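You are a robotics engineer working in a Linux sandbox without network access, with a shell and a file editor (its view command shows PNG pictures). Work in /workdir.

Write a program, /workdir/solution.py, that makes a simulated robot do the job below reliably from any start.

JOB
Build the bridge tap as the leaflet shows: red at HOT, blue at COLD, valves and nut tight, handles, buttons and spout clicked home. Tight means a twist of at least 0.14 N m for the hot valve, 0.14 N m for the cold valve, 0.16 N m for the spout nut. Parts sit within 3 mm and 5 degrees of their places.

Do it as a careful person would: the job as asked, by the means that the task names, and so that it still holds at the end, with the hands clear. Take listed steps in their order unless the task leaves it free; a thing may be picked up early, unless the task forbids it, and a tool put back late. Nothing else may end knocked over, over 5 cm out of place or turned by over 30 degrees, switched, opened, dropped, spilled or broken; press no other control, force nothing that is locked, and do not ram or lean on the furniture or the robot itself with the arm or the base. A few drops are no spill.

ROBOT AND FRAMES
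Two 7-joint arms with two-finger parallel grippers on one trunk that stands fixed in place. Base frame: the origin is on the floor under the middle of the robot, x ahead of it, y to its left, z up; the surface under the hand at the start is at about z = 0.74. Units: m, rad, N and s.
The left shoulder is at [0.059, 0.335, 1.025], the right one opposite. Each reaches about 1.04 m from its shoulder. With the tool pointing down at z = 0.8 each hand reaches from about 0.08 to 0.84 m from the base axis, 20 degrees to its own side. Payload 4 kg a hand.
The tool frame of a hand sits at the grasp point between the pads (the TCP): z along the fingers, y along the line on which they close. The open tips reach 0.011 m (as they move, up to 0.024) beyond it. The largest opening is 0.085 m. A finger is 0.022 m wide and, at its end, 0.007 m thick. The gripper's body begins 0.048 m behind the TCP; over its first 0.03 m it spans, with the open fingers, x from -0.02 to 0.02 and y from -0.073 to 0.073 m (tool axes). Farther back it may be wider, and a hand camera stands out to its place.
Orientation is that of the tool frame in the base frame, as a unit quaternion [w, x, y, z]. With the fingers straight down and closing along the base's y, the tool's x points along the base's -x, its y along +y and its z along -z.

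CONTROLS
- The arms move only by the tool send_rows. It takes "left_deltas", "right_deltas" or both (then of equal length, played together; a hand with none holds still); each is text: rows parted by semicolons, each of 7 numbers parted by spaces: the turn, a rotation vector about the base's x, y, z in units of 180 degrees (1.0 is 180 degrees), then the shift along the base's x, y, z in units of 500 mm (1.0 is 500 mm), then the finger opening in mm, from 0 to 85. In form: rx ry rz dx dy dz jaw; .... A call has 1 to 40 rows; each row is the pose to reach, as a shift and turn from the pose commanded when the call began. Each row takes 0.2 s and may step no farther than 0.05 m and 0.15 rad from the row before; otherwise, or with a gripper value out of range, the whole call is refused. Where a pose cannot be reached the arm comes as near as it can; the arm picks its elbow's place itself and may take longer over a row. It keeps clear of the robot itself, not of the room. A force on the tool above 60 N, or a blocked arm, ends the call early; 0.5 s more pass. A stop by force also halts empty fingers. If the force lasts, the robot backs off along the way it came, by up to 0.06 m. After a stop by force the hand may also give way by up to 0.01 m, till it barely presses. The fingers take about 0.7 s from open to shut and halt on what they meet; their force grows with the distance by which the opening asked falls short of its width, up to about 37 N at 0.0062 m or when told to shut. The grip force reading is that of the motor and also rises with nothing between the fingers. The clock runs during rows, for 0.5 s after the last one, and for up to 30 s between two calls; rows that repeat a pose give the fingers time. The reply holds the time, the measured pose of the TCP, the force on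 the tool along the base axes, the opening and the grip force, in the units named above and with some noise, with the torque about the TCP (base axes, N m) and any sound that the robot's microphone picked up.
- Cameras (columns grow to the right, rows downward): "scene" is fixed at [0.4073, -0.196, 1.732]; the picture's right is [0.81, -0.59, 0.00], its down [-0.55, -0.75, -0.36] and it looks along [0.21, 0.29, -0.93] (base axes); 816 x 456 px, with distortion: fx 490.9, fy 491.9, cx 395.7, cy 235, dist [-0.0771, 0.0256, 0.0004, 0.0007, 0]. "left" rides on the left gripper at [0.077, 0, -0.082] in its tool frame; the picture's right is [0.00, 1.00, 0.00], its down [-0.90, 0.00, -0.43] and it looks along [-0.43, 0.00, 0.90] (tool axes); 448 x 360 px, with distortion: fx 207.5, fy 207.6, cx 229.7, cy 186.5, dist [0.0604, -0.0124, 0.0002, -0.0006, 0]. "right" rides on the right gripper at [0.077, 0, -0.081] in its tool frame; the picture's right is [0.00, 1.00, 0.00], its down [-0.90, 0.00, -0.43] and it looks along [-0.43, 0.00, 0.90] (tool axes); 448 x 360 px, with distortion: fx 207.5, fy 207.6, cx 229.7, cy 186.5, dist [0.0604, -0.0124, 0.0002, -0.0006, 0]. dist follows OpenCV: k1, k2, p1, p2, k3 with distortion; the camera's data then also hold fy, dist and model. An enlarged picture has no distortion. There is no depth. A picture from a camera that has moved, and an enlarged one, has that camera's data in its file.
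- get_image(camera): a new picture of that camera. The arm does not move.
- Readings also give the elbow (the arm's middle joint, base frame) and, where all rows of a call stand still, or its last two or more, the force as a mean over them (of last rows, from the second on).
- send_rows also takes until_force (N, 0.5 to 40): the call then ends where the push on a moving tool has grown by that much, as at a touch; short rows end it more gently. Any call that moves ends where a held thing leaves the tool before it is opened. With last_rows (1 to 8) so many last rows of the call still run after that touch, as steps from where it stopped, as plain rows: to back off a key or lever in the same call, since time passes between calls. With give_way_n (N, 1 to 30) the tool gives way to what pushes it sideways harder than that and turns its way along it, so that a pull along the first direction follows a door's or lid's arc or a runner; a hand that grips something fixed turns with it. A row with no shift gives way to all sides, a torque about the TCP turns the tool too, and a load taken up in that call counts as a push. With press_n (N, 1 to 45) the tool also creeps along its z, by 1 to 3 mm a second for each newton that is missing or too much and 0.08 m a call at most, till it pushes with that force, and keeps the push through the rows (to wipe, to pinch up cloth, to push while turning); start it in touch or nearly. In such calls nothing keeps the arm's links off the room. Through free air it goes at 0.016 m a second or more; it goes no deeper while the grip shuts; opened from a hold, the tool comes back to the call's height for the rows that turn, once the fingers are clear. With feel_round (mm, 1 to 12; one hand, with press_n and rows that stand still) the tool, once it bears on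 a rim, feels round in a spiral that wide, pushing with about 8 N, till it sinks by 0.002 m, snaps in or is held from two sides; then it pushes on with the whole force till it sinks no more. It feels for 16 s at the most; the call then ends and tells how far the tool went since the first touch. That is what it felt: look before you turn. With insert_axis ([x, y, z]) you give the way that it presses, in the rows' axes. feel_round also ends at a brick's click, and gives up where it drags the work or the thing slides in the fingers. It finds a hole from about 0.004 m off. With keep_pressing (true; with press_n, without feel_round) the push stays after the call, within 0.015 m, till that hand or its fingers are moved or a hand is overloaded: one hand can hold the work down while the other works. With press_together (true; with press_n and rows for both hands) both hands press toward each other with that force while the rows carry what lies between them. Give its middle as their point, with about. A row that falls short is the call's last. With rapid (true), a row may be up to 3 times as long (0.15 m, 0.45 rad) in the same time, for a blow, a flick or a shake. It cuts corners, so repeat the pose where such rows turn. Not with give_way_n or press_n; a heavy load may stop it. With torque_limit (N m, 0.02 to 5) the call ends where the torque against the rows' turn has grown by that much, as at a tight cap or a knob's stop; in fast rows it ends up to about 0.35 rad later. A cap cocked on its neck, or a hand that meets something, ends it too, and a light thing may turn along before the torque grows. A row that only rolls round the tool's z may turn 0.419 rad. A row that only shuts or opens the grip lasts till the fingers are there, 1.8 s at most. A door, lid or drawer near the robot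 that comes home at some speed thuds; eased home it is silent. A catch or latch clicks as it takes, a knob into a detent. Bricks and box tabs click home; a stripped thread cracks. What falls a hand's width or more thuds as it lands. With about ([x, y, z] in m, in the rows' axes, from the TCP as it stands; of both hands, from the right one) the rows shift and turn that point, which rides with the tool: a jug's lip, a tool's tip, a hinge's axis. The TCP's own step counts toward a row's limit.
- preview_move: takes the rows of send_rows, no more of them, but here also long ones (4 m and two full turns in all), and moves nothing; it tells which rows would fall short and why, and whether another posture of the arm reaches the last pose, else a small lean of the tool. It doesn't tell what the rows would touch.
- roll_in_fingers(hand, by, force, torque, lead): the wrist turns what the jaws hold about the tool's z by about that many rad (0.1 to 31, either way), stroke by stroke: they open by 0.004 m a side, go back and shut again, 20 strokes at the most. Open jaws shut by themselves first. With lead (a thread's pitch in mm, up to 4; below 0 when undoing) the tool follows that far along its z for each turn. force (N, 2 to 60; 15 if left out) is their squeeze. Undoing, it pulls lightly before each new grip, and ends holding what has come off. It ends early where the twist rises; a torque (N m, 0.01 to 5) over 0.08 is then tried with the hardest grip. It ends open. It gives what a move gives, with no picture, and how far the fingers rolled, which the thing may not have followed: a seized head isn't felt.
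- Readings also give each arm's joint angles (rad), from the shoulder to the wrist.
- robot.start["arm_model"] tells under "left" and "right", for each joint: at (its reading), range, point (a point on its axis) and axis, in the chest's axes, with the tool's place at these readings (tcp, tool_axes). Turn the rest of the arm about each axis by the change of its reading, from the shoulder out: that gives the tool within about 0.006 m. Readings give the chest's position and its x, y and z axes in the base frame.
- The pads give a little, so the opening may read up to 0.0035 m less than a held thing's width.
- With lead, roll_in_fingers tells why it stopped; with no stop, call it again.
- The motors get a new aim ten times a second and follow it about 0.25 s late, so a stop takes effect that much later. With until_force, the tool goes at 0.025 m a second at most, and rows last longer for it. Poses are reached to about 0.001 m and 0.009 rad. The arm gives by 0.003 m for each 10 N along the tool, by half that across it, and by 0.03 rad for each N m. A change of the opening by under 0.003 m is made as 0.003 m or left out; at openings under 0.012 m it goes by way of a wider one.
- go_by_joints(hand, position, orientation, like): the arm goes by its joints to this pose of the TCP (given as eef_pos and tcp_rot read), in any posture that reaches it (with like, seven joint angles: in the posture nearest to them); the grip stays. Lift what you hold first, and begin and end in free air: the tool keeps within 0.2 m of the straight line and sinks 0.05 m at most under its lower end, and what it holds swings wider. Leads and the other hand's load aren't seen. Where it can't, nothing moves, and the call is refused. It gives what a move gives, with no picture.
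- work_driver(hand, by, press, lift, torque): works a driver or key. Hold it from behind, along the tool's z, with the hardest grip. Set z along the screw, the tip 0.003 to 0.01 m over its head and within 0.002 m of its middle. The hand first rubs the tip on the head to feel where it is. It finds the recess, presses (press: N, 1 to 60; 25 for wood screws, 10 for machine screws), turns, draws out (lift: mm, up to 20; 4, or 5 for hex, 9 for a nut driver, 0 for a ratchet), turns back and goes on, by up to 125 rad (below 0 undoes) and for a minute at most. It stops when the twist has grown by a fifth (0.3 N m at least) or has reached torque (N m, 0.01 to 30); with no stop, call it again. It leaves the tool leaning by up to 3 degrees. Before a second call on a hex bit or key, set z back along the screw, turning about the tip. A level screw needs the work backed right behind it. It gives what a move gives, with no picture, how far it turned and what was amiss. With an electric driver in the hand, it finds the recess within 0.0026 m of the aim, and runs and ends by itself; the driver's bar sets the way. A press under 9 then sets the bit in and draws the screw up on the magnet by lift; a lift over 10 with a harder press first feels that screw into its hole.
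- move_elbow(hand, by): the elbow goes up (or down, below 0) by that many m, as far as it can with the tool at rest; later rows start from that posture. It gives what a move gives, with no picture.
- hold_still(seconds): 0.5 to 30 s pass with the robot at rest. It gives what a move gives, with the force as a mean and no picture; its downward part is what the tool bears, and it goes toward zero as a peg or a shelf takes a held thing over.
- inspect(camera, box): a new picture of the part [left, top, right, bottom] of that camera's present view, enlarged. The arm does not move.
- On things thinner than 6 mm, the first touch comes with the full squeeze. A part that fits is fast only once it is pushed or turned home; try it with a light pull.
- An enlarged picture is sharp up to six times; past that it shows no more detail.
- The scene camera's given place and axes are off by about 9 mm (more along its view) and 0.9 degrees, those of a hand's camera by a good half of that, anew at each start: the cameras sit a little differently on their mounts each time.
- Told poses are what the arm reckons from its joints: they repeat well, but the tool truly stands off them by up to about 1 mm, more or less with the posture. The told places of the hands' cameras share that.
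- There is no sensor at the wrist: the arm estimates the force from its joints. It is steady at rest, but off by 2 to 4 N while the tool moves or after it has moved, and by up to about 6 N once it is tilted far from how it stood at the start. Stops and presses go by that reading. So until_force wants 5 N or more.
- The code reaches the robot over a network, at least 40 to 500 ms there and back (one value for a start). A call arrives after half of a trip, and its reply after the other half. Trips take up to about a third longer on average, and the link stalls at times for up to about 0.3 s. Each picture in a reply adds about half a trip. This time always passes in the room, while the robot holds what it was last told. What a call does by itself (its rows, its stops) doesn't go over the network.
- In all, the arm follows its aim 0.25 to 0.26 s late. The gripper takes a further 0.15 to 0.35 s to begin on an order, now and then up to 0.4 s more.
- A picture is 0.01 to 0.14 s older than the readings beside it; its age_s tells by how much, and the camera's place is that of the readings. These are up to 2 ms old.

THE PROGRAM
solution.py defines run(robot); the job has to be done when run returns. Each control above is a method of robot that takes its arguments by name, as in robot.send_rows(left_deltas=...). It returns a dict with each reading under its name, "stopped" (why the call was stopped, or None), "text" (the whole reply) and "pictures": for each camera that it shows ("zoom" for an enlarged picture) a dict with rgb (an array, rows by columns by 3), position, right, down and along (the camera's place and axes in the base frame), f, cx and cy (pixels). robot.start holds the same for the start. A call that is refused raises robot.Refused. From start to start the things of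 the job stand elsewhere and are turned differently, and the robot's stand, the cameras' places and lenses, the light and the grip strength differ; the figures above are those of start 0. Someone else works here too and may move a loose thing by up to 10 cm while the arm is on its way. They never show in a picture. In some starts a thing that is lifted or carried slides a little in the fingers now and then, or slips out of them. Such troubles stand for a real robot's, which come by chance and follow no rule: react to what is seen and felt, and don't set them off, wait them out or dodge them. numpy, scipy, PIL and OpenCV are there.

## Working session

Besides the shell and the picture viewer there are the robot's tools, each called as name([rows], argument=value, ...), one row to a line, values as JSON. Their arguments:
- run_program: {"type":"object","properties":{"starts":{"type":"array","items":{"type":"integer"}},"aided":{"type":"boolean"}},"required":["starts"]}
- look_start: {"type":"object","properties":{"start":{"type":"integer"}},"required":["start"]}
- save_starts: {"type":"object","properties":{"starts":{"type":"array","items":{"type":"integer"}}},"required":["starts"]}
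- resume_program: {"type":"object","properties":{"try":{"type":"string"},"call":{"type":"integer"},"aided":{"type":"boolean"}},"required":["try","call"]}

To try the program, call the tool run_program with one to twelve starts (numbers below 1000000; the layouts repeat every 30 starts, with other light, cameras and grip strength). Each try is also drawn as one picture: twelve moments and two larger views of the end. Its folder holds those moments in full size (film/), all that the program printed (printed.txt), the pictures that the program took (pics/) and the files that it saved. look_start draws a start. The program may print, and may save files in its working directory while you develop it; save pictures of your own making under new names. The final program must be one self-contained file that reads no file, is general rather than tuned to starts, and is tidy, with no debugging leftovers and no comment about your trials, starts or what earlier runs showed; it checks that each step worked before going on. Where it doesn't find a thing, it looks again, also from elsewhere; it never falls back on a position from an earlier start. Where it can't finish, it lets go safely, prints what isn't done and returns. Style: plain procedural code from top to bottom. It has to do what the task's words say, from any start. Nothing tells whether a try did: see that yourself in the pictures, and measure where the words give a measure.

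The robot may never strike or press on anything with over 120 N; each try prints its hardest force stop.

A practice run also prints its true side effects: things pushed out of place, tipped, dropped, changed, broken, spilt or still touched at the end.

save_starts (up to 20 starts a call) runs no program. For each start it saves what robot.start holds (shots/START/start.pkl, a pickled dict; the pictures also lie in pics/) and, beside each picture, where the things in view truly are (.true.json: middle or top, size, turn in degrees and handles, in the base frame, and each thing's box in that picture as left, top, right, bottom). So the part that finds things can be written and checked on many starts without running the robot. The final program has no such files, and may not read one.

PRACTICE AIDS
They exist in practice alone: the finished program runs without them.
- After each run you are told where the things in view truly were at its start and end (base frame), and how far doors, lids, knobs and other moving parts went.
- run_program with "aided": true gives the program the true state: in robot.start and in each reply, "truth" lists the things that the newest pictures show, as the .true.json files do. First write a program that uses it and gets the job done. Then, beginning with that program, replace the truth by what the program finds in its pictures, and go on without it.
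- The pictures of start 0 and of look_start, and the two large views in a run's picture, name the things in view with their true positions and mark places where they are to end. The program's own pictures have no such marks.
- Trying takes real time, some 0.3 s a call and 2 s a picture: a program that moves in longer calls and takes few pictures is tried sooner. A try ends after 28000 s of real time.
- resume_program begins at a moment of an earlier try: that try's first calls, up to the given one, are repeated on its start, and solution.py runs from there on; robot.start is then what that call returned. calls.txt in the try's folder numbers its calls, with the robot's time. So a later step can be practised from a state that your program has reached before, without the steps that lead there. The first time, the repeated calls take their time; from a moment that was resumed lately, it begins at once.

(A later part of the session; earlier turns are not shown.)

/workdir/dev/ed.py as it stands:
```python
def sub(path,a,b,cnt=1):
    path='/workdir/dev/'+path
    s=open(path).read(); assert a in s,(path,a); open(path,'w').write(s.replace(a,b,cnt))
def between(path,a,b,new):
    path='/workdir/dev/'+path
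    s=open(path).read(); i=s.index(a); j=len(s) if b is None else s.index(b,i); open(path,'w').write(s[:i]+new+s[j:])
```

run_program(starts=[8,9,10,5], aided=true)

```text
start 8: the program ran to its end; ended at 948 s after 489 calls; force stops 0; side effects: none; picture: runs/017_start8/film.png
truly, at the start (base frame, m): valve shroud middle [0.595, 0.27, 0.763], turned -90.0 degrees; valve shroud middle [0.675, 0.27, 0.763], turned -90.0 degrees; bearing ring middle [0.755, 0.27, 0.755], turned -90.0 degrees; hot valve middle [0.66, 0.18, 0.783], turned -90.0 degrees; hot handle middle [0.595, -0.28, 0.764], turned -90.0 degrees; hot button middle [0.765, 0.18, 0.775], turned -90.0 degrees; cold valve middle [0.595, 0.18, 0.783], turned -90.0 degrees; cold handle middle [0.695, -0.28, 0.764], turned -70.0 degrees; cold button middle [0.715, 0.18, 0.775], turned -90.0 degrees; spout nut middle [0.57, -0.185, 0.759], turned -90.0 degrees; swivel spout middle [0.82, -0.074, 0.828], turned 180.0 degrees; tap body middle [0.665, 0.0, 0.792], turned -90.0 degrees; tap board middle [0.685, 0.0, 0.761], turned -90.0 degrees
truly, at the end (base frame, m): valve shroud middle [0.666, -0.075, 0.825], turned -120.0 degrees; valve shroud middle [0.666, 0.075, 0.825], turned -120.0 degrees; bearing ring middle [0.666, 0.0, 0.821], turned -120.0 degrees; hot valve middle [0.666, 0.075, 0.823], turned -104.0 degrees; hot handle middle [0.666, 0.075, 0.852], turned -89.0 degrees; hot button middle [0.666, 0.075, 0.867], turned -105.0 degrees; cold valve middle [0.666, -0.075, 0.823], turned -105.0 degrees; cold handle middle [0.666, -0.075, 0.852], turned -90.0 degrees; cold button middle [0.666, -0.075, 0.867], turned -135.0 degrees; spout nut middle [0.666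, 0.0, 0.833], turned 10.0 degrees; swivel spout middle [0.611, -0.001, 0.889], turned -89.0 degrees
[]
  LOCATE #438 857s spout [0.736 0.251 0.761] none cpu 5 [('0.26', 97), ('0.24', 1), ('0.24', 3), ('0.23', 8), ('0.20', 5), ('0.20', 5), ('0.19', 7), ('0.19', 1)]
  located      #438 857s spout  q 0.26 [719.5 124.6 763.5] tilt 98>86 yaw 176.4 | [0.821, -0.074, 0.828] 0.748 y180.0 t2
  LOCATE #442 867s spout [0.657 0.222 0.761] none cpu 4 [('0.29', 11), ('0.24', 9), ('0.24', 9), ('0.23', 83), ('0.22', 1), ('0.21', 90), ('0.21', 1), ('0.20', 1)]
  located      #442 867s spout  q 0.29 [775.1 178.4 756.4] tilt 11>-176 yaw -176.2 | [0.821, -0.074, 0.828] 0.748 y180.0 t2
  LOCATE #446 878s spout [0.583 0.223 0.761] none cpu 3 [('0.25', 2), ('0.23', 86)]
  located      #446 878s spout  q 0.25 [691.6 191.6 741.4] tilt 3>53 yaw -170.0 | [0.821, -0.074, 0.828] 0.748 y180.0 t2
  LOCATE #450 887s spout [0.418 0.528 0.761] none cpu 3 [('0.14', 87), ('0.13', 92), ('0.12', 89), ('0.12', 0), ('0.12', 1), ('0.11', 3)]
  located      #450 887s spout  q 0.14 [452.3 468.8 746.1] tilt 87>-170 yaw 100.1 | [0.821, -0.074, 0.828] 0.748 y180.0 t2
  identify     #457 894s spout  q 0.83 [ 820.1 -130.9  752.1] tilt 2>57 yaw 0.0 | [0.821, -0.074, 0.828] 0.748 y180.0 t2
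  find_turn    #459 897s spout  q 0.79 [ 819.7 -130.   752.1] tilt 2>57 yaw 89.4 | [0.821, -0.074, 0.828] 0.748 y180.0 t2
  plan ('right', 'lean 0.80 cam 0.72 tilt 0.77 twist -0.01') cpu 0.3
  close_look   #461 900s spout  q 0.83 [ 820.  -131.4  752.8] tilt 2>75 yaw 90.0 | [0.821, -0.074, 0.828] 0.748 y180.0 t2
  sight_held   #466 909s spout  q 0.88 [633.5 -43.7 866.9] tilt 0>-0 yaw 179.6 | [0.579, -0.043, 0.943] 0.865 y-91.0 t0
  sight_site   #467 909s site   q 0.66 [665.7  -0.3 751.1] tilt 0>-0 yaw -0.2 | [0.666, 0.0, 0.792] 0.751 y-90.0 t0
  sight_held   #469 912s spout  q 0.85 [666.1  -0.4 850.1] tilt 0>0 yaw 179.4 | [0.611, 0.001, 0.926] 0.848 y-91.0 t0
  press 8 foot ['63.3'] #472 918s right [0.6688, -0.0102, 0.876] F [-3.5, -5.0, 7.4] w 0.0179
  sight_placed #477 926s spout  q 0.83 [663.3  -1.  813.1] tilt 0>-0 yaw -179.9 | [0.61, 0.0, 0.889] 0.809 y-90.0 t2
  plan ('right', 'lean 0.70 cam 0.64 tilt 0.70 twist 1.34') cpu 0.4
  press 15 foot ['61.5'] #482 935s right [0.6672, -0.0083, 0.8763] F [-0.9, -4.3, 15.3] w 0.0179
   ! #483 937s ['press', 'press'] {'heard': 'snap'}
  press 25 foot ['60.4'] #483 937s right [0.6677, -0.0089, 0.8751] F [-3.1, -6.3, 24.8] w 0.0179
  sight_placed #488 945s spout  q 0.84 [666.5  -0.9 811.1] tilt 0>-0 yaw -179.7 | [0.611, -0.001, 0.889] 0.811 y-89.0 t0
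END #489 948s +++++++++++

start 9: the program ran to its end; ended at 747 s after 405 calls; force stops 0; side effects: none; picture: runs/017_start9/film.png
truly, at the start (base frame, m): valve shroud middle [0.595, 0.27, 0.763], turned -90.0 degrees; valve shroud middle [0.675, 0.27, 0.763], turned -90.0 degrees; bearing ring middle [0.755, 0.27, 0.755], turned -90.0 degrees; hot valve middle [0.66, 0.18, 0.783], turned -90.0 degrees; hot handle middle [0.595, -0.28, 0.764], turned -90.0 degrees; hot button middle [0.765, 0.18, 0.775], turned -90.0 degrees; cold valve middle [0.595, 0.18, 0.783], turned -90.0 degrees; cold handle middle [0.695, -0.28, 0.764], turned -70.0 degrees; cold button middle [0.715, 0.18, 0.775], turned -90.0 degrees; spout nut middle [0.57, -0.185, 0.759], turned -90.0 degrees; swivel spout middle [0.82, -0.074, 0.828], turned 180.0 degrees; tap body middle [0.665, 0.0, 0.792], turned -90.0 degrees; tap board middle [0.685, 0.0, 0.761], turned -90.0 degrees
truly, at the end (base frame, m): valve shroud middle [0.666, 0.075, 0.825], turned -120.0 degrees; valve shroud middle [0.666, -0.075, 0.825], turned -120.0 degrees; bearing ring middle [0.666, 0.0, 0.821], turned -133.0 degrees; hot valve middle [0.665, 0.075, 0.823], turned -89.0 degrees; hot handle middle [0.665, 0.075, 0.852], turned -90.0 degrees; hot button middle [0.665, 0.075, 0.867], turned -106.0 degrees; cold valve middle [0.665, -0.075, 0.823], turned -103.0 degrees; cold handle middle [0.665, -0.075, 0.852], turned -90.0 degrees; cold button middle [0.665, -0.075, 0.867], turned -133.0 degrees; spout nut middle [0.665, 0.0, 0.833], turned -73.0 degrees; swivel spout middle [0.611, -0.001, 0.889], turned -89.0 degrees
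yaw 0.3 | [0.665, -0.075, 0.867] 0.859 y-133.0 t0
PART 9 button red #347 650s
  plan ('left', 'lean 0.06 cam 0.06 tilt 0.06 twist -0.05') cpu 0.2
  close_look   #350 658s button q 0.94 [764.2 178.6 766.8] tilt 0>-0 yaw 0.0 | [0.765, 0.18, 0.775] 0.767 y-90.0 t0
  sight_held   #355 666s button q 0.80 [623.2  97.5 888.2] tilt 1>-0 yaw -14.6 | [0.625, 0.098, 0.897] 0.889 y-105.0 t1
  sight_site   #356 666s site   q 0.53 [664.2  74.4 750.8] tilt 0>-0 yaw 0.5 | [0.665, 0.0, 0.792] 0.751 y-90.0 t0
  sight_held   #358 668s button q 0.87 [664.3  74.1 872.7] tilt 1>0 yaw -14.6 | [0.666, 0.075, 0.882] 0.874 y-105.0 t1
  press 8 foot ['108.3'] #360 672s left [0.6649, 0.0751, 0.8924] F [-3.0, 0.5, 8.4] w 0.0216
  sight_placed #365 677s button q 0.82 [664.9  74.2 860.3] tilt 0>-0 yaw 0.3 | [0.666, 0.075, 0.868] 0.86 y-106.0 t0
  press 15 foot [] #368 682s left [0.6649, 0.0741, 0.8995] F [-2.1, 0.8, 13.6] w 0.0
  press 25 foot [] #369 684s left [0.6648, 0.074, 0.8993] F [-5.7, 2.3, 24.8] w 0.0
   ! #370 685s ['press', 'press'] {'heard': 'snap'}
  press 35 foot [] #370 685s left [0.6648, 0.0745, 0.8981] F [-10.2, 4.8, 34.6] w 0.0
  sight_placed #374 689s button q 0.93 [664.5  74.5 858.8] tilt 0>-0 yaw 0.3 | [0.665, 0.075, 0.867] 0.859 y-106.0 t0
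PART 10 spout None #374 689s
  plan ('right', 'lean 0.80 cam 0.72 tilt 0.79 twist -0.01') cpu 0.3
  close_look   #377 697s spout  q 0.85 [ 820.  -129.6  750.9] tilt 2>89 yaw 86.3 | [0.821, -0.074, 0.828] 0.748 y180.0 t2
  sight_held   #382 706s spout  q 0.77 [631.9 -44.5 865.9] tilt 0>-0 yaw -177.5 | [0.578, -0.048, 0.944] 0.865 y-86.0 t0
  sight_site   #383 706s site   q 0.69 [665.2   0.2 750.8] tilt 0>-0 yaw 0.3 | [0.665, 0.0, 0.792] 0.751 y-90.0 t0
  sight_held   #385 709s spout  q 0.80 [665.4  -0.1 849.4] tilt 0>0 yaw -179.3 | [0.612, -0.001, 0.927] 0.85 y-89.0 t1
  press 8 foot ['62.0'] #388 716s right [0.6684, -0.0096, 0.8748] F [-1.3, -2.4, 5.2] w 0.018
  sight_placed #393 724s spout  q 0.77 [662.7   0.8 812.8] tilt 0>-0 yaw -179.5 | [0.609, -0.001, 0.889] 0.809 y-89.0 t2
  plan ('right', 'lean 0.70 cam 0.64 tilt 0.70 twist 1.34') cpu 0.5
  press 15 foot ['61.6'] #398 734s right [0.6666, -0.0071, 0.8763] F [-1.1, -3.9, 15.7] w 0.018
   ! #399 736s ['press', 'press'] {'heard': 'snap'}
  press 25 foot ['60.5'] #399 736s right [0.6674, -0.0075, 0.8752] F [-1.8, -4.6, 24.3] w 0.018
  sight_placed #404 744s spout  q 0.75 [665.2   0.7 810.8] tilt 0>-0 yaw -179.4 | [0.611, -0.001, 0.889] 0.811 y-89.0 t0
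END #405 747s +++++++++++

start 10: the program ran to its end; ended at 956 s after 480 calls; force stops 0; side effects: none; picture: runs/017_start10/film.png
truly, at the start (base frame, m): valve shroud middle [0.595, 0.27, 0.763], turned -90.0 degrees; valve shroud middle [0.675, 0.27, 0.763], turned -90.0 degrees; bearing ring middle [0.755, 0.27, 0.755], turned -90.0 degrees; hot valve middle [0.66, 0.18, 0.783], turned -90.0 degrees; hot handle middle [0.595, -0.28, 0.764], turned -90.0 degrees; hot button middle [0.765, 0.18, 0.775], turned -90.0 degrees; cold valve middle [0.595, 0.18, 0.783], turned -90.0 degrees; cold handle middle [0.695, -0.28, 0.764], turned -70.0 degrees; cold button middle [0.715, 0.18, 0.775], turned -90.0 degrees; spout nut middle [0.57, -0.185, 0.759], turned -90.0 degrees; swivel spout middle [0.82, -0.074, 0.828], turned 180.0 degrees; tap body middle [0.665, 0.0, 0.792], turned -90.0 degrees; tap board middle [0.685, 0.0, 0.761], turned -90.0 degrees
truly, at the end (base frame, m): valve shroud middle [0.666, -0.075, 0.825], turned -120.0 degrees; valve shroud middle [0.666, 0.074, 0.825], turned -120.0 degrees; bearing ring middle [0.666, 0.0, 0.821], turned -120.0 degrees; hot valve middle [0.666, 0.075, 0.823], turned -103.0 degrees; hot handle middle [0.666, 0.075, 0.852], turned -90.0 degrees; hot button middle [0.666, 0.075, 0.867], turned -105.0 degrees; cold valve middle [0.666, -0.075, 0.823], turned -104.0 degrees; cold handle middle [0.666, -0.075, 0.852], turned -90.0 degrees; cold button middle [0.666, -0.075, 0.867], turned -91.0 degrees; spout nut middle [0.666, 0.0, 0.833], turned -75.0 degrees; swivel spout middle [0.61, 0.008, 0.889], turned -99.0 degrees
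truly, parts that move: top wide island unit drawer slides from 0 (shut) to 475 (open) mm: 0 at the start, 0 to 0 on the way, 0 at the end
0.33', 90), ('0.33', 100), ('0.32', 93), ('0.31', 94), ('0.29', 97)]
  located      #393 797s spout  q 0.36 [765.3 -75.2 761.4] tilt 98>-172 yaw 97.4 | [0.609, 0.0, 0.889] 0.809 y-90.0 t2
  LOCATE #398 817s spout [0.618 0.083 0.761] none cpu 10 [('0.33', 2), ('0.31', 6), ('0.29', 0), ('0.28', 1), ('0.28', 3), ('0.27', 4), ('0.27', 3), ('0.26', 4)]
  located      #398 817s spout  q 0.33 [709.2 128.9 739.5] tilt 2>25 yaw 179.7 | [0.614, -0.022, 0.889] 0.809 y-67.0 t2
  LOCATE #403 837s spout [ 0.599 -0.101  0.761] none cpu 9 [('0.33', 89), ('0.27', 82), ('0.25', 3), ('0.25', 92), ('0.24', 89), ('0.24', 90), ('0.23', 90), ('0.23', 78)]
  located      #403 837s spout  q 0.33 [665.   40.4 832.5] tilt 89>-170 yaw -80.2 | [0.614, -0.022, 0.889] 0.809 y-67.0 t2
  LOCATE #407 853s spout [ 0.683 -0.189  0.761] none cpu 8 [('0.25', 87), ('0.24', 88), ('0.24', 90), ('0.21', 93), ('0.21', 4), ('0.21', 91), ('0.20', 87), ('0.20', 83)]
  located      #407 853s spout  q 0.25 [764.9 -97.  762.5] tilt 88>174 yaw -95.7 | [0.614, -0.022, 0.889] 0.809 y-67.0 t2
  LOCATE #412 866s spout [0.659 0.222 0.761] none cpu 4 [('0.29', 2), ('0.26', 6), ('0.26', 4), ('0.26', 7), ('0.25', 0), ('0.25', 4), ('0.25', 1), ('0.24', 3)]
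  located      #412 866s spout  q 0.29 [760.1 174.5 776.7] tilt 3>149 yaw -169.6 | [0.614, -0.022, 0.889] 0.809 y-67.0 t2
  LOCATE #417 878s spout [ 0.583 -0.252  0.761] none cpu 3 [('0.25', 82), ('0.19', 88), ('0.16', 3)]
  located      #417 878s spout  q 0.25 [657.7 -92.7 747.7] tilt 82>-79 yaw -168.3 | [0.614, -0.022, 0.889] 0.809 y-67.0 t2
  LOCATE #421 890s spout [ 0.85  -0.132  0.761] none cpu 6 [('0.30', 83), ('0.29', 0), ('0.29', 1), ('0.28', 84), ('0.26', 97), ('0.25', 3), ('0.24', 95), ('0.24', 98)]
  located      #421 890s spout  q 0.30 [824.2 -39.7 778.4] tilt 84>0 yaw -89.4 | [0.61, 0.009, 0.889] 0.809 y-99.0 t2
  LOCATE #425 900s spout [ 0.691 -0.289  0.761] none cpu 3 [('0.19', 101), ('0.18', 5), ('0.16', 10), ('0.15', 78), ('0.15', 79)]
  located      #425 900s spout  q 0.19 [ 570.  -441.3  760.4] tilt 102>94 yaw 5.1 | [0.61, 0.008, 0.889] 0.809 y-99.0 t2
  LOCATE #429 911s spout [ 0.775 -0.458  0.761] none cpu 3 [('0.22', 5), ('0.20', 4), ('0.15', 10), ('0.13', 2)]
  located      #429 911s spout  q 0.22 [ 691.8 -367.7  746. ] tilt 6>-148 yaw -3.2 | [0.61, 0.008, 0.889] 0.809 y-99.0 t2
  identify     #441 921s valve  q 0.49 [660.7 181.  738.8] tilt 2>-120 yaw -0.0 | [0.666, 0.075, 0.823] 0.793 y-103.0 t0
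Not done: spout
END #480 955s ++++++++++-

start 5: the program ran to its end; ended at 181 s after 132 calls; force stops 0; side effects: none; picture: runs/017_start5/film.png
truly, at the start (base frame, m): valve shroud middle [0.595, 0.27, 0.763], turned -90.0 degrees; valve shroud middle [0.675, 0.27, 0.763], turned -90.0 degrees; bearing ring middle [0.755, 0.27, 0.755], turned -90.0 degrees; hot valve middle [0.66, 0.18, 0.783], turned -90.0 degrees; hot handle middle [0.595, -0.28, 0.764], turned -90.0 degrees; hot button middle [0.765, 0.18, 0.775], turned -90.0 degrees; cold valve middle [0.595, 0.18, 0.783], turned -90.0 degrees; cold handle middle [0.695, -0.28, 0.764], turned -70.0 degrees; cold button middle [0.715, 0.18, 0.775], turned -90.0 degrees; spout nut middle [0.57, -0.185, 0.759], turned -90.0 degrees; swivel spout middle [0.82, -0.074, 0.828], turned 180.0 degrees; tap body middle [0.665, 0.0, 0.792], turned -90.0 degrees; tap board middle [0.685, 0.0, 0.761], turned -90.0 degrees
truly, at the end (base frame, m): valve shroud middle [0.595, 0.27, 0.763], turned -90.0 degrees; valve shroud middle [0.675, 0.27, 0.763], turned -90.0 degrees; bearing ring middle [0.755, 0.27, 0.755], turned -90.0 degrees; hot valve middle [0.631, 0.109, 0.793], turned -75.0 degrees; hot handle middle [0.595, -0.28, 0.764], turned -90.0 degrees; hot button middle [0.765, 0.18, 0.775], turned -90.0 degrees; cold valve middle [0.595, 0.18, 0.783], turned -90.0 degrees; cold handle middle [0.695, -0.28, 0.764], turned -70.0 degrees; cold button middle [0.715, 0.18, 0.775], turned -90.0 degrees; spout nut middle [0.57, -0.185, 0.759], turned -90.0 degrees; swivel spout middle [0.82, -0.074, 0.828], turned 180.0 degrees
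9.8 -185.3  751.2] tilt 0>-0 yaw -0.0 | [0.57, -0.185, 0.759] 0.751 y-90.0 t0
  identify     #50 75s handle q 0.83 [ 595.1 -280.1  751.2] tilt 0>0 yaw -0.0 | [0.595, -0.28, 0.764] 0.751 y-90.0 t0
  identify     #51 75s spout  q 0.85 [ 820.1 -129.5  751.5] tilt 2>95 yaw 0.0 | [0.82, -0.074, 0.828] 0.748 y180.0 t2
  identify     #52 75s handle q 0.84 [ 694.9 -279.7  751.2] tilt 0>0 yaw -0.0 | [0.695, -0.28, 0.764] 0.751 y-70.0 t0
  find_turn    #54 82s handle q 0.85 [ 694.1 -280.4  751.2] tilt 0>0 yaw 21.0 | [0.695, -0.28, 0.764] 0.751 y-70.0 t0
  find_turn    #56 84s handle q 0.83 [ 594.1 -280.   751.2] tilt 0>0 yaw 0.1 | [0.595, -0.28, 0.764] 0.751 y-90.0 t0
  find_turn    #58 87s spout  q 0.73 [ 821.  -129.3  751.5] tilt 2>95 yaw 90.0 | [0.82, -0.074, 0.828] 0.748 y180.0 t2
PART 0 valve red #58 87s
  plan ('left', 'lean 0.00 cam 0.00 tilt 0.00 twist -0.01') cpu 0.2
  close_look   #61 94s valve  q 0.81 [661.4 180.6 753.2] tilt 0>0 yaw 0.0 | [0.66, 0.18, 0.783] 0.753 y-90.0 t0
   ! #65 101s ['set_in', 'travel'] {'stopped': 'stopped in row 6 (left hand): the held thing left the tool'}
  LOST #65 101s valve [0.624 0.086 0.767] ['bring'] [0.0, 0.0852]
  LOCATE #69 108s valve [0.624 0.086 0.767] none cpu 3 [('0.46', 14), ('0.41', 83), ('0.40', 2), ('0.38', 16), ('0.37', 1), ('0.36', 82), ('0.34', 99), ('0.33', 77)]
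  located      #69 108s valve  q 0.46 [616.   83.6 763. ] tilt 14>-46 yaw -40.0 | [0.631, 0.109, 0.793] 0.763 y-75.0 t0
  CHANGES #73 117s [[0.654, 0.173], [0.628, 0.101]]
  LOCATE #77 126s valve [0.628 0.101 0.761] none cpu 3 [('0.49', 83), ('0.43', 80), ('0.43', 95), ('0.38', 4), ('0.36', 84), ('0.36', 13), ('0.36', 16), ('0.32', 14)]
  located      #77 126s valve  q 0.49 [671.9  78.2 799.4] tilt 83>179 yaw 172.3 | [0.631, 0.109, 0.793] 0.763 y-75.0 t0
  LOCATE #81 135s valve [0.654 0.173 0.761] none cpu 3 [('0.29', 109), ('0.26', 109), ('0.25', 103), ('0.18', 114)]
  located      #81 135s valve  q 0.29 [650.9 132.4 797. ] tilt 110>81 yaw -98.8 | [0.631, 0.109, 0.793] 0.763 y-75.0 t0
  identify     #92 142s valve  q 0.49 [661.2 180.5 739.4] tilt 1>-0 yaw 0.0 | [0.595, 0.18, 0.783] 0.753 y-90.0 t0
  identify     #115 162s valve  q 0.34 [605.  -59.9 753.2] tilt 0>0 yaw -0.0 | [0.631, 0.109, 0.793] 0.763 y-75.0 t0
Not done: hot valve
Not done: cold valve
Not done: cold shroud
Not done: hot shroud
Not done: ring
Not done: nut
Not done: cold handle
Not done: hot handle
Not done: cold button
Not done: hot button
Not done: spout
END #132 181s -----------
```

```bash
cd /workdir
cut -c1-170 runs/017_start9/printed.txt | sed -n '17,200p'
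```

```text
PART 0 valve red #81 103s
  plan ('left', 'lean 0.00 cam 0.00 tilt 0.00 twist -0.01') cpu 0.2
  close_look   #84 109s valve  q 0.75 [659.4 179.1 752.8] tilt 0>-0 yaw 0.0 | [0.66, 0.18, 0.783] 0.753 y-90.0 t0
  sight_held   #89 116s valve  q 0.80 [625.   96.1 837.8] tilt 1>-0 yaw -14.8 | [0.626, 0.097, 0.868] 0.838 y-104.0 t1
  sight_site   #90 116s column q 0.53 [663.9  74.9 750.8] tilt 0>-0 yaw 0.3 
  sight_held   #92 118s valve  q 0.80 [663.7  74.7 821.5] tilt 0>-0 yaw -14.8 | [0.664, 0.076, 0.851] 0.821 y-104.0 t1
  press 8 foot ['50.1'] #96 125s left [0.6632, 0.0758, 0.8486] F [-2.1, -1.0, 6.8] w 0.0232
  sight_placed #101 131s valve  q 0.91 [663.9  74.3 799.8] tilt 0>-0 yaw 0.3 | [0.665, 0.075, 0.83] 0.8 y-89.0 t0
   ! #122 206s ['screw_home', 'screw_home'] {'stopped': 'stopped in row 3 (left hand): the torque grew by the amount asked'}
   ! #123 217s ['screw_home', 'screw_home'] {'stopped': 'the twist at the wrist rose to the torque asked for', 'fingers rolled': 0.0}
  screwed True #124 219s took 88 strokes 7
  sight_placed #126 223s valve  q 0.88 [664.2  74.5 792.8] tilt 0>-0 yaw 0.3 | [0.665, 0.075, 0.823] 0.793 y-89.0 t0
PART 1 valve blue #126 223s
  plan ('left', 'lean 0.12 cam 0.12 tilt 0.12 twist 0.02') cpu 0.3
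  close_look   #128 225s valve  q 0.71 [594.5 179.2 752.8] tilt 0>-0 yaw 0.0 | [0.595, 0.18, 0.783] 0.753 y-90.0 t0
  sight_held   #133 233s valve  q 0.83 [626.4 -54.1 838.1] tilt 1>-0 yaw -14.7 | [0.627, -0.053, 0.868] 0.838 y-104.0 t1
  sight_site   #134 233s column q 0.61 [663.7 -75.6 750.8] tilt 0>0 yaw 0.3 
  sight_held   #136 235s valve  q 0.85 [664.3 -75.5 820.8] tilt 0>-0 yaw -14.7 | [0.665, -0.074, 0.851] 0.82 y-104.0 t0
  press 8 foot ['49.9'] #138 239s left [0.6639, -0.0749, 0.8495] F [2.2, -0.8, 7.4] w 0.0256
  sight_placed #144 250s valve  q 0.86 [664.3 -74.3 799.8] tilt 0>0 yaw 0.3 | [0.665, -0.075, 0.83] 0.8 y-102.0 t0
   ! #162 318s ['screw_home', 'screw_home'] {'stopped': 'stopped in row 12 (right hand): the torque grew by the amount asked'}
   ! #163 329s ['screw_home', 'screw_home'] {'stopped': 'the twist at the wrist rose to the torque asked for', 'fingers rolled': 0.035}
  screwed True #164 330s took 80 strokes 6
  sight_placed #166 335s valve  q 0.89 [664.  -74.  792.8] tilt 0>-0 yaw 0.3 | [0.665, -0.075, 0.823] 0.793 y-103.0 t0
PART 2 shroud blue #166 335s
  plan ('left', 'lean 0.12 cam 0.12 tilt 0.12 twist 0.10') cpu 0.3
  close_look   #169 341s shroud q 0.87 [674.3 268.8 750.8] tilt 0>-0 yaw -0.0 | [0.675, 0.27, 0.763] 0.751 y-90.0 t0
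  sight_held   #176 352s shroud q 0.92 [624.1 -52.9 878.4] tilt 0>0 yaw -30.0 | [0.625, -0.052, 0.89] 0.878 y-120.0 t0
  sight_site   #177 352s site   q 0.86 [663.9 -75.4 750.8] tilt 0>-0 yaw 0.3 | [0.665, 0.0, 0.792] 0.751 y-90.0 t0
  sight_held   #179 354s shroud q 0.90 [663.5 -76.1 861. ] tilt 0>0 yaw -29.7 | [0.665, -0.075, 0.873] 0.86 y-120.0 t1
  press 8 foot ['62.8'] #182 362s left [0.6643, -0.0746, 0.8414] F [-0.9, 2.3, 6.6] w 0.0408
  sight_placed #188 372s shroud q 0.90 [664.2 -74.2 812.8] tilt 0>-0 yaw 0.3 | [0.665, -0.075, 0.825] 0.813 y-120.0 t0
PART 3 shroud red #188 372s
  plan ('left', 'lean 0.00 cam 0.00 tilt 0.00 twist 0.12') cpu 0.3
  close_look   #191 379s shroud q 0.95 [594.7 269.1 751.6] tilt 0>-0 yaw -0.0 | [0.595, 0.27, 0.763] 0.751 y-90.0 t0
  sight_held   #196 387s shroud q 0.91 [623.9  97.1 877.5] tilt 0>-0 yaw -29.5 | [0.625, 0.098, 0.889] 0.876 y-119.0 t0
  sight_site   #197 387s site   q 0.69 [664.1  74.1 750.8] tilt 0>-0 yaw 0.3 | [0.665, 0.0, 0.792] 0.751 y-90.0 t0
  sight_held   #199 389s shroud q 0.91 [663.3  74.1 860.6] tilt 0>-0 yaw -30.0 | [0.664, 0.075, 0.872] 0.86 y-120.0 t0
  press 8 foot ['62.8'] #202 397s left [0.6649, 0.0751, 0.8413] F [-3.7, 1.4, 7.9] w 0.0408
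  sight_placed #207 402s shroud q 0.93 [663.9  74.4 812.8] tilt 0>-0 yaw 0.3 | [0.665, 0.075, 0.825] 0.813 y-120.0 t0
PART 4 ring None #207 402s
  plan ('left', 'lean 0.00 cam 0.00 tilt 0.00 twist 0.09') cpu 0.2
  close_look   #209 405s ring   q 0.91 [754.4 269.  750.8] tilt 0>-0 yaw 0.0 | [0.755, 0.27, 0.755] 0.751 y-90.0 t0
  sight_held   #214 414s ring   q 0.82 [624.9  20.5 859.9] tilt 0>-0 yaw -29.5 | [0.626, 0.022, 0.864] 0.86 y-132.0 t0
  sight_site   #215 414s boss   q 0.73 [663.7  -0.9 750.8] tilt 0>-0 yaw 0.3 | [0.665, 0.0, 0.792] 0.751 y-90.0 t0
  sight_held   #217 416s ring   q 0.84 [663.9  -1.  841.8] tilt 0>0 yaw -29.5 | [0.665, 0.0, 0.845] 0.841 y-132.0 t1
  press 8 foot ['66.7'] #220 422s left [0.664, 0.0, 0.8423] F [-1.3, 1.6, 7.6] w 0.0408
  sight_placed #225 428s ring   q 0.83 [664.   -0.9 816.8] tilt 0>-0 yaw 0.3 | [0.665, 0.0, 0.821] 0.817 y-133.0 t0
PART 5 nut None #225 428s
  plan ('right', 'lean 0.00 cam 0.00 tilt 0.00 twist -0.03') cpu 0.3
  close_look   #228 434s nut    q 0.90 [ 569.3 -184.1  750.8] tilt 0>0 yaw 0.0 | [0.57, -0.185, 0.759] 0.751 y-90.0 t0
  sight_held   #234 444s nut    q 0.90 [623.9 -23.2 858.1] tilt 0>-0 yaw 15.4 | [0.625, -0.024, 0.866] 0.858 y-75.0 t0
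  sight_site   #235 444s site   q 0.67 [664.2   1.1 750.8] tilt 0>-0 yaw 0.3 | [0.665, 0.0, 0.792] 0.751 y-90.0 t0
  sight_held   #237 446s nut    q 0.94 [664.    1.4 841.8] tilt 0>-0 yaw 15.4 | [0.665, 0.001, 0.85] 0.842 y-75.0 t0
  press 8 foot ['79.5'] #240 450s right [0.665, 0.0008, 0.8571] F [-4.1, -4.1, 7.4] w 0.0396
  sight_placed #245 456s nut    q 0.83 [664.3   0.8 830.3] tilt 0>-0 yaw 0.3 | [0.665, 0.0, 0.839] 0.831 y-75.0 t0
   ! #262 515s ['screw_home', 'screw_home'] {'stopped': 'stopped in row 8 (right hand): the torque grew by the amount asked'}
   ! #263 527s ['screw_home', 'screw_home'] {'stopped': 'the twist at the wrist rose to the torque asked for', 'fingers rolled': 0.017}
  screwed True #264 529s took 72 strokes 5
  sight_placed #266 530s nut    q 0.74 [663.9   0.8 824.8] tilt 0>0 yaw 0.3 | [0.665, 0.0, 0.833] 0.825 y-73.0 t0
PART 6 handle blue #266 530s
  plan ('right', 'lean 0.00 cam 0.00 tilt 0.00 twist 0.01') cpu 0.2
  close_look   #268 533s handle q 0.81 [ 694.5 -279.5  750.8] tilt 0>0 yaw 20.8 | [0.695, -0.28, 0.764] 0.751 y-70.0 t0
  sight_held   #273 541s handle q 0.78 [621.2 -62.2 878.2] tilt 0>0 yaw 0.4 | [0.621, -0.063, 0.891] 0.878 y-90.0 t0
  sight_site   #274 541s site   q 0.69 [664.5 -73.6 750.8] tilt 0>-0 yaw 0.3 | [0.665, 0.0, 0.792] 0.751 y-90.0 t0
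  sight_held   #276 544s handle q 0.77 [665.2 -73.9 860.9] tilt 0>0 yaw 0.3 | [0.665, -0.075, 0.874] 0.861 y-90.0 t0
  press 8 foot ['88.8'] #279 550s right [0.6649, -0.0744, 0.8809] F [-2.0, -3.8, 6.4] w 0.0232
  sight_placed #284 556s handle q 0.80 [664.5 -74.3 840.3] tilt 0>0 yaw -1.4 | [0.665, -0.075, 0.853] 0.84 y-90.0 t0
  press 15 foot [] #287 561s right [0.6649, -0.0743, 0.8893] F [-1.1, -2.7, 14.5] w 0.0
  press 25 foot [] #288 562s right [0.6649, -0.0742, 0.8891] F [-4.6, -4.3, 24.7] w 0.0
   ! #289 564s ['press', 'press'] {'heard': 'snap'}
  press 35 foot [] #289 564s right [0.6644, -0.074, 0.8881] F [-9.0, -6.8, 35.7] w 0.0
  sight_placed #293 568s handle q 0.79 [664.2 -74.  838.8] tilt 0>0 yaw 0.3 | [0.665, -0.075, 0.852] 0.839 y-90.0 t0
PART 7 handle red #293 568s
  plan ('right', 'lean 0.12 cam 0.12 tilt 0.12 twist 0.41') cpu 0.3
  close_look   #295 571s handle q 0.82 [ 594.2 -279.   750.8] tilt 0>0 yaw 89.7 | [0.595, -0.28, 0.764] 0.751 y-90.0 t0
  sight_held   #300 580s handle q 0.86 [624.4  53.3 878.2] tilt 1>142 yaw 90.8 | [0.625, 0.053, 0.891] 0.878 y-90.0 t1
  sight_site   #301 580s site   q 0.80 [664.3  76.1 750.8] tilt 0>-0 yaw 0.3 | [0.665, 0.0, 0.792] 0.751 y-90.0 t0
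  sight_held   #303 582s handle q 0.87 [663.6  76.3 860.6] tilt 0>0 yaw 90.4 | [0.665, 0.075, 0.874] 0.861 y-90.0 t0
  press 8 foot ['88.5'] #305 586s right [0.6641, 0.0747, 0.8817] F [-0.2, -4.3, 6.7] w 0.024
  sight_placed #311 598s handle q 0.66 [664.6  74.3 840.3] tilt 0>-0 yaw 0.2 | [0.665, 0.075, 0.853] 0.84 y-90.0 t0
  press 15 foot [] #314 603s left [0.665, 0.0739, 0.8896] F [-4.0, 1.4, 14.7] w 0.0
  press 25 foot [] #315 605s left [0.665, 0.0738, 0.8894] F [-7.4, 2.8, 25.1] w 0.0
   ! #316 607s ['press', 'press'] {'heard': 'snap'}
  press 35 foot [] #316 607s left [0.6646, 0.0739, 0.8885] F [-9.7, 3.9, 34.1] w 0.0
  sight_placed #320 611s handle q 0.77 [664.4  74.3 838.8] tilt 0>-0 yaw 1.5 | [0.665, 0.075, 0.852] 0.839 y-90.0 t0
PART 8 button blue #320 611s
  plan ('left', 'lean 0.12 cam 0.12 tilt 0.12 twist 0.49') cpu 0.3
  close_look   #322 614s button q 0.96 [714.7 178.9 766.8] tilt 0>-0 yaw -0.0 | [0.715, 0.18, 0.775] 0.767 y-90.0 t0
  sight_held   #327 622s button q 0.88 [625.  -54.3 889.5] tilt 0>-0 yaw -44.6 | [0.626, -0.054, 0.898] 0.89 y-134.0 t0
  sight_site   #328 622s site   q 0.56 [664.2 -75.8 750.8] tilt 0>-0 yaw 0.3 | [0.665, 0.0, 0.792] 0.751 y-90.0 t0
  sight_held   #330 624s button q 0.88 [664.2 -75.5 872.5] tilt 0>-0 yaw -44.6 | [0.665, -0.075, 0.881] 0.873 y-134.0 t0
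  press 8 foot ['111.4'] #332 628s left [0.6638, -0.0743, 0.8958] F [-2.9, 1.4, 7.4] w 0.0216
  sight_placed #338 638s button q 0.89 [664.7 -74.1 860.3] tilt 0>0 yaw 0.3 | [0.665, -0.075, 0.868] 0.86 y-133.0 t0
  press 15 foot [] #341 643s right [0.6649, -0.0739, 0.8992] F [-4.2, -3.0, 14.5] w 0.0
  press 25 foot [] #342 645s right [0.6649, -0.0738, 0.899] F [-8.1, -4.8, 24.6] w 0.0
   ! #343 647s ['press', 'press'] {'heard': 'snap'}
  press 35 foot [] #343 647s right [0.6646, -0.0735, 0.8977] F [-11.5, -7.4, 34.6] w 0.0
  sight_placed #347 650s button q 0.92 [664.3 -73.7 858.8] tilt 0>0 yaw 0.3 | [0.665, -0.075, 0.867] 0.859 y-133.0 t0
PART 9 button red #347 650s
  plan ('left', 'lean 0.06 cam 0.06 tilt 0.06 twist -0.05') cpu 0.2
  close_look   #350 658s button q 0.94 [764.2 178.6 766.8] tilt 0>-0 yaw 0.0 | [0.765, 0.18, 0.775] 0.767 y-90.0 t0
  sight_held   #355 666s button q 0.80 [623.2  97.5 888.2] tilt 1>-0 yaw -14.6 | [0.625, 0.098, 0.897] 0.889 y-105.0 t1
  sight_site   #356 666s site   q 0.53 [664.2  74.4 750.8] tilt 0>-0 yaw 0.5 | [0.665, 0.0, 0.792] 0.751 y-90.0 t0
  sight_held   #358 668s button q 0.87 [664.3  74.1 872.7] tilt 1>0 yaw -14.6 | [0.666, 0.075, 0.882] 0.874 y-105.0 t1
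  press 8 foot ['108.3'] #360 672s left [0.6649, 0.0751, 0.8924] F [-3.0, 0.5, 8.4] w 0.0216
  sight_placed #365 677s button q 0.82 [664.9  74.2 860.3] tilt 0>-0 yaw 0.3 | [0.666, 0.075, 0.868] 0.86 y-106.0 t0
  press 15 foot [] #368 682s left [0.6649, 0.0741, 0.8995] F [-2.1, 0.8, 13.6] w 0.0
  press 25 foot [] #369 684s left [0.6648, 0.074, 0.8993] F [-5.7, 2.3, 24.8] w 0.0
   ! #370 685s ['press', 'press'] {'heard': 'snap'}
  press 35 foot [] #370 685s left [0.6648, 0.0745, 0.8981] F [-10.2, 4.8, 34.6] w 0.0
  sight_placed #374 689s button q 0.93 [664.5  74.5 858.8] tilt 0>-0 yaw 0.3 | [0.665, 0.075, 0.867] 0.859 y-106.0 t0
PART 10 spout None #374 689s
  plan ('right', 'lean 0.80 cam 0.72 tilt 0.79 twist -0.01') cpu 0.3
  close_look   #377 697s spout  q 0.85 [ 820.  -129.6  750.9] tilt 2>89 yaw 86.3 | [0.821, -0.074, 0.828] 0.748 y180.0 t2
  sight_held   #382 706s spout  q 0.77 [631.9 -44.5 865.9] tilt 0>-0 yaw -177.5 | [0.578, -0.048, 0.944] 0.865 y-86.0 t0
  sight_site   #383 706s site   q 0.69 [665.2   0.2 750.8] tilt 0>-0 yaw 0.3 | [0.665, 0.0, 0.792] 0.751 y-90.0 t0
  sight_held   #385 709s spout  q 0.80 [665.4  -0.1 849.4] tilt 0>0 yaw -179.3 | [0.612, -0.001, 0.927] 0.85 y-89.0 t1
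  press 8 foot ['62.0'] #388 716s right [0.6684, -0.0096, 0.8748] F [-1.3, -2.4, 5.2] w 0.018
  sight_placed #393 724s spout  q 0.77 [662.7   0.8 812.8] tilt 0>-0 yaw -179.5 | [0.609, -0.001, 0.889] 0.809 y-89.0 t2
  plan ('right', 'lean 0.70 cam 0.64 tilt 0.70 twist 1.34') cpu 0.5
  press 15 foot ['61.6'] #398 734s right [0.6666, -0.0071, 0.8763] F [-1.1, -3.9, 15.7] w 0.018
   ! #399 736s ['press', 'press'] {'heard': 'snap'}
  press 25 foot ['60.5'] #399 736s right [0.6674, -0.0075, 0.8752] F [-1.8, -4.6, 24.3] w 0.018
  sight_placed #404 744s spout  q 0.75 [665.2   0.7 810.8] tilt 0>-0 yaw -179.4 | [0.611, -0.001, 0.889] 0.811 y-89.0 t0
END #405 747s +++++++++++
```

```bash
cd /workdir; grep -n -A16 "PART 10" runs/017_start10/printed.txt | cut -c1-190; echo; grep -n -A12 "PART 10" runs/017_start8/printed.txt | cut -c1-190; grep -h "LOST\|screwed\| ! " runs/017_start8/printed.txt runs/017_start10/printed.txt | cut -c1-190
```

```text
132:PART 10 spout None #357 702s
133-  plan ('right', 'lean 0.80 cam 0.72 tilt 0.79 twist -0.00') cpu 0.3
134-  close_look   #360 709s spout  q 0.74 [ 820.9 -130.5  750.4] tilt 2>89 yaw 86.5 | [0.821, -0.074, 0.828] 0.748 y180.0 t2
135-  sight_held   #365 719s spout  q 0.76 [632.2 -44.5 867. ] tilt 0>-0 yaw 178.5 | [0.579, -0.047, 0.946] 0.868 y-87.0 t0
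136-  sight_site   #366 719s site   q 0.67 [665.9   0.1 751.1] tilt 0>-0 yaw -0.1 | [0.666, 0.0, 0.792] 0.751 y-90.0 t0
137-  sight_held   #368 721s spout  q 0.87 [666.1  -0.2 849.9] tilt 0>-0 yaw -176.3 | [0.612, -0.004, 0.928] 0.851 y-86.0 t0
138-  press 8 foot ['60.9'] #370 727s right [0.6677, -0.0085, 0.8734] F [-0.5, -2.9, 6.6] w 0.018
139-  sight_placed #375 735s spout  q 0.35 [663.3   5.4 813.1] tilt 0>0 yaw -176.9 | [0.609, 0.0, 0.889] 0.809 y-90.0 t2
140-  sight_placed #377 737s spout  q 0.43 [661.   -1.7 813.1] tilt 0>0 yaw -179.8 | [0.609, 0.0, 0.889] 0.809 y-90.0 t2
141-  LOST #377 737s spout [0.612 0.    0.89 ] ['sight_placed'] [0.0852, 0.0852]
142-  LOCATE #381 752s spout [0.612 0.    0.89 ] none cpu 10 [('0.46', 1), ('0.41', 1), ('0.39', 3), ('0.35', 94), ('0.28', 91), ('0.21', 1), ('0.18', 2), ('0.16', 0)]
143-  located      #381 752s spout  q 0.46 [569.5 -10.5 737.9] tilt 1>165 yaw 6.1 | [0.609, 0.0, 0.889] 0.809 y-90.0 t2
144-  CHANGES #385 762s [[0.659, 0.222], [0.661, 0.022], [0.85, -0.132], [0.618, 0.083], [0.599, -0.051], [0.683, -0.189], [0.599, -0.101], [0.583, -0.252], [0.691, -0.289], [0.775, -0.458]]
145-  LOCATE #389 779s spout [ 0.599 -0.051  0.761] none cpu 11 [('0.44', 1), ('0.38', 3), ('0.37', 5), ('0.36', 1), ('0.35', 1), ('0.35', 2), ('0.33', 1), ('0.33', 1)]
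146-  located      #389 779s spout  q 0.44 [662.5  13.4 807.1] tilt 1>-151 yaw 175.0 | [0.609, 0.0, 0.889] 0.809 y-90.0 t2
147-  LOCATE #393 797s spout [0.661 0.022 0.761] none cpu 9 [('0.36', 97), ('0.35', 93), ('0.34', 93), ('0.33', 90), ('0.33', 100), ('0.32', 93), ('0.31', 94), ('0.29', 97)]
148-  located      #393 797s spout  q 0.36 [765.3 -75.2 761.4] tilt 98>-172 yaw 97.4 | [0.609, 0.0, 0.889] 0.809 y-90.0 t2

131:PART 10 spout None #357 655s
132-  plan ('right', 'lean 0.80 cam 0.72 tilt 0.79 twist -0.01') cpu 0.3
133-  close_look   #360 661s spout  q 0.80 [ 821.4 -131.4  751.2] tilt 2>95 yaw 87.1 | [0.821, -0.074, 0.828] 0.748 y180.0 t2
134-  sight_held   #365 670s spout  q 0.32 [632.2 -44.4 865.7] tilt 1>-0 yaw 167.9 | [0.578, -0.045, 0.945] 0.867 y-87.0 t1
135-  sight_held   #368 673s spout  q 0.39 [633.  -45.4 865.3] tilt 0>0 yaw 170.7 | [0.579, -0.045, 0.945] 0.867 y-87.0 t1
136-  sight_held   #371 676s spout  q 0.34 [632.6 -45.4 865.5] tilt 0>-0 yaw 169.1 | [0.579, -0.045, 0.945] 0.867 y-87.0 t1
137-  press 6 foot ['0.6'] #376 691s right [0.8109, -0.1311, 0.8146] F [0.2, 0.2, 4.2] w 0.0179
138-  LOST #379 694s spout [ 0.824 -0.075  0.826] ['put_down'] [0.0851, 0.0327]
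139-  find_tap     #385 697s site   q 0.79 [666.   -0.3 751.1] tilt 0>-0 yaw -0.2 | [0.666, 0.0, 0.792] 0.751 y-90.0 t0
140-  LOCATE #389 712s spout [ 0.824 -0.075  0.826] found cpu 6 [('0.78', 1), ('0.35', 85), ('0.31', 91), ('0.30', 85), ('0.28', 93), ('0.28', 86), ('0.28', 96), ('0.27', 91)]
141-  located      #389 712s spout  q 0.78 [ 816.8 -126.8  750.5] tilt 2>-32 yaw 89.1 | [0.821, -0.074, 0.828] 0.748 y180.0 t2
142-  plan ('right', 'lean 0.80 cam 0.72 tilt 0.78 twist -0.02') cpu 0.3
143-  close_look   #391 716s spout  q 0.42 [ 819.9 -130.2  750.5] tilt 2>-33 yaw 94.8 | [0.821, -0.074, 0.828] 0.748 y180.0 t2
   ! #97 177s ['screw_home', 'screw_home'] {'stopped': 'stopped in row 3 (left hand): the torque grew by the amount asked'}
   ! #98 188s ['screw_home', 'screw_home'] {'stopped': 'the twist at the wrist rose to the torque asked for', 'fingers rolled': 0.0}
  screwed True #99 189s took 89 strokes 7
   ! #141 295s ['screw_home', 'screw_home'] {'stopped': 'stopped in row 3 (right hand): the torque grew by the amount asked'}
   ! #142 306s ['screw_home', 'screw_home'] {'stopped': 'the twist at the wrist rose to the torque asked for', 'fingers rolled': 0.017}
  screwed True #143 307s took 88 strokes 7
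  LOST #204 397s nut [ 0.57  -0.185  0.759] ['bring'] [0.0851, 0.0551]
   ! #248 500s ['screw_home', 'screw_home'] {'stopped': 'stopped in row 8 (right hand): the torque grew by the amount asked'}
   ! #249 512s ['screw_home', 'screw_home'] {'stopped': 'the twist at the wrist rose to the torque asked for', 'fingers rolled': 0.0}
  screwed True #250 514s took 70 strokes 5
   ! #275 546s ['press', 'press'] {'heard': 'snap'}
   ! #304 587s ['press', 'press'] {'heard': 'snap'}
   ! #330 622s ['press', 'press'] {'heard': 'snap'}
   ! #348 644s ['let_go', 'unload'] {'heard': 'snap'}
  LOST #379 694s spout [ 0.824 -0.075  0.826] ['put_down'] [0.0851, 0.0327]
  LOST #391 716s spout [ 0.82  -0.074  0.828] ['bring'] [0.0851, 0.0334]
   ! #483 937s ['press', 'press'] {'heard': 'snap'}
   ! #97 184s ['screw_home', 'screw_home'] {'stopped': 'stopped in row 4 (left hand): the torque grew by the amount asked'}
   ! #98 196s ['screw_home', 'screw_home'] {'stopped': 'the twist at the wrist rose to the torque asked for', 'fingers rolled': 0.0}
  screwed True #99 197s took 90 strokes 7
   ! #140 304s ['screw_home', 'screw_home'] {'stopped': 'stopped in row 3 (right hand): the torque grew by the amount asked'}
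   ! #141 316s ['screw_home', 'screw_home'] {'stopped': 'the twist at the wrist rose to the torque asked for', 'fingers rolled': 0.0}
  screwed True #142 317s took 88 strokes 7
   ! #233 491s ['screw_home', 'screw_home'] {'stopped': 'stopped in row 8 (right hand): the torque grew by the amount asked'}
   ! #234 503s ['screw_home', 'screw_home'] {'stopped': 'the twist at the wrist rose to the torque asked for', 'fingers rolled': 0.017}
  screwed True #235 504s took 71 strokes 5
   ! #260 539s ['press', 'press'] {'heard': 'snap'}
  LOST #266 546s handle [ 0.595 -0.28   0.764] ['bring'] [0.0852, 0.038]
   ! #302 628s ['press', 'press'] {'heard': 'snap'}
   ! #327 664s ['press', 'press'] {'heard': 'snap'}
   ! #353 699s ['press', 'press'] {'heard': 'snap'}
  LOST #377 737s spout [0.612 0.    0.89 ] ['sight_placed'] [0.0852, 0.0852]
```

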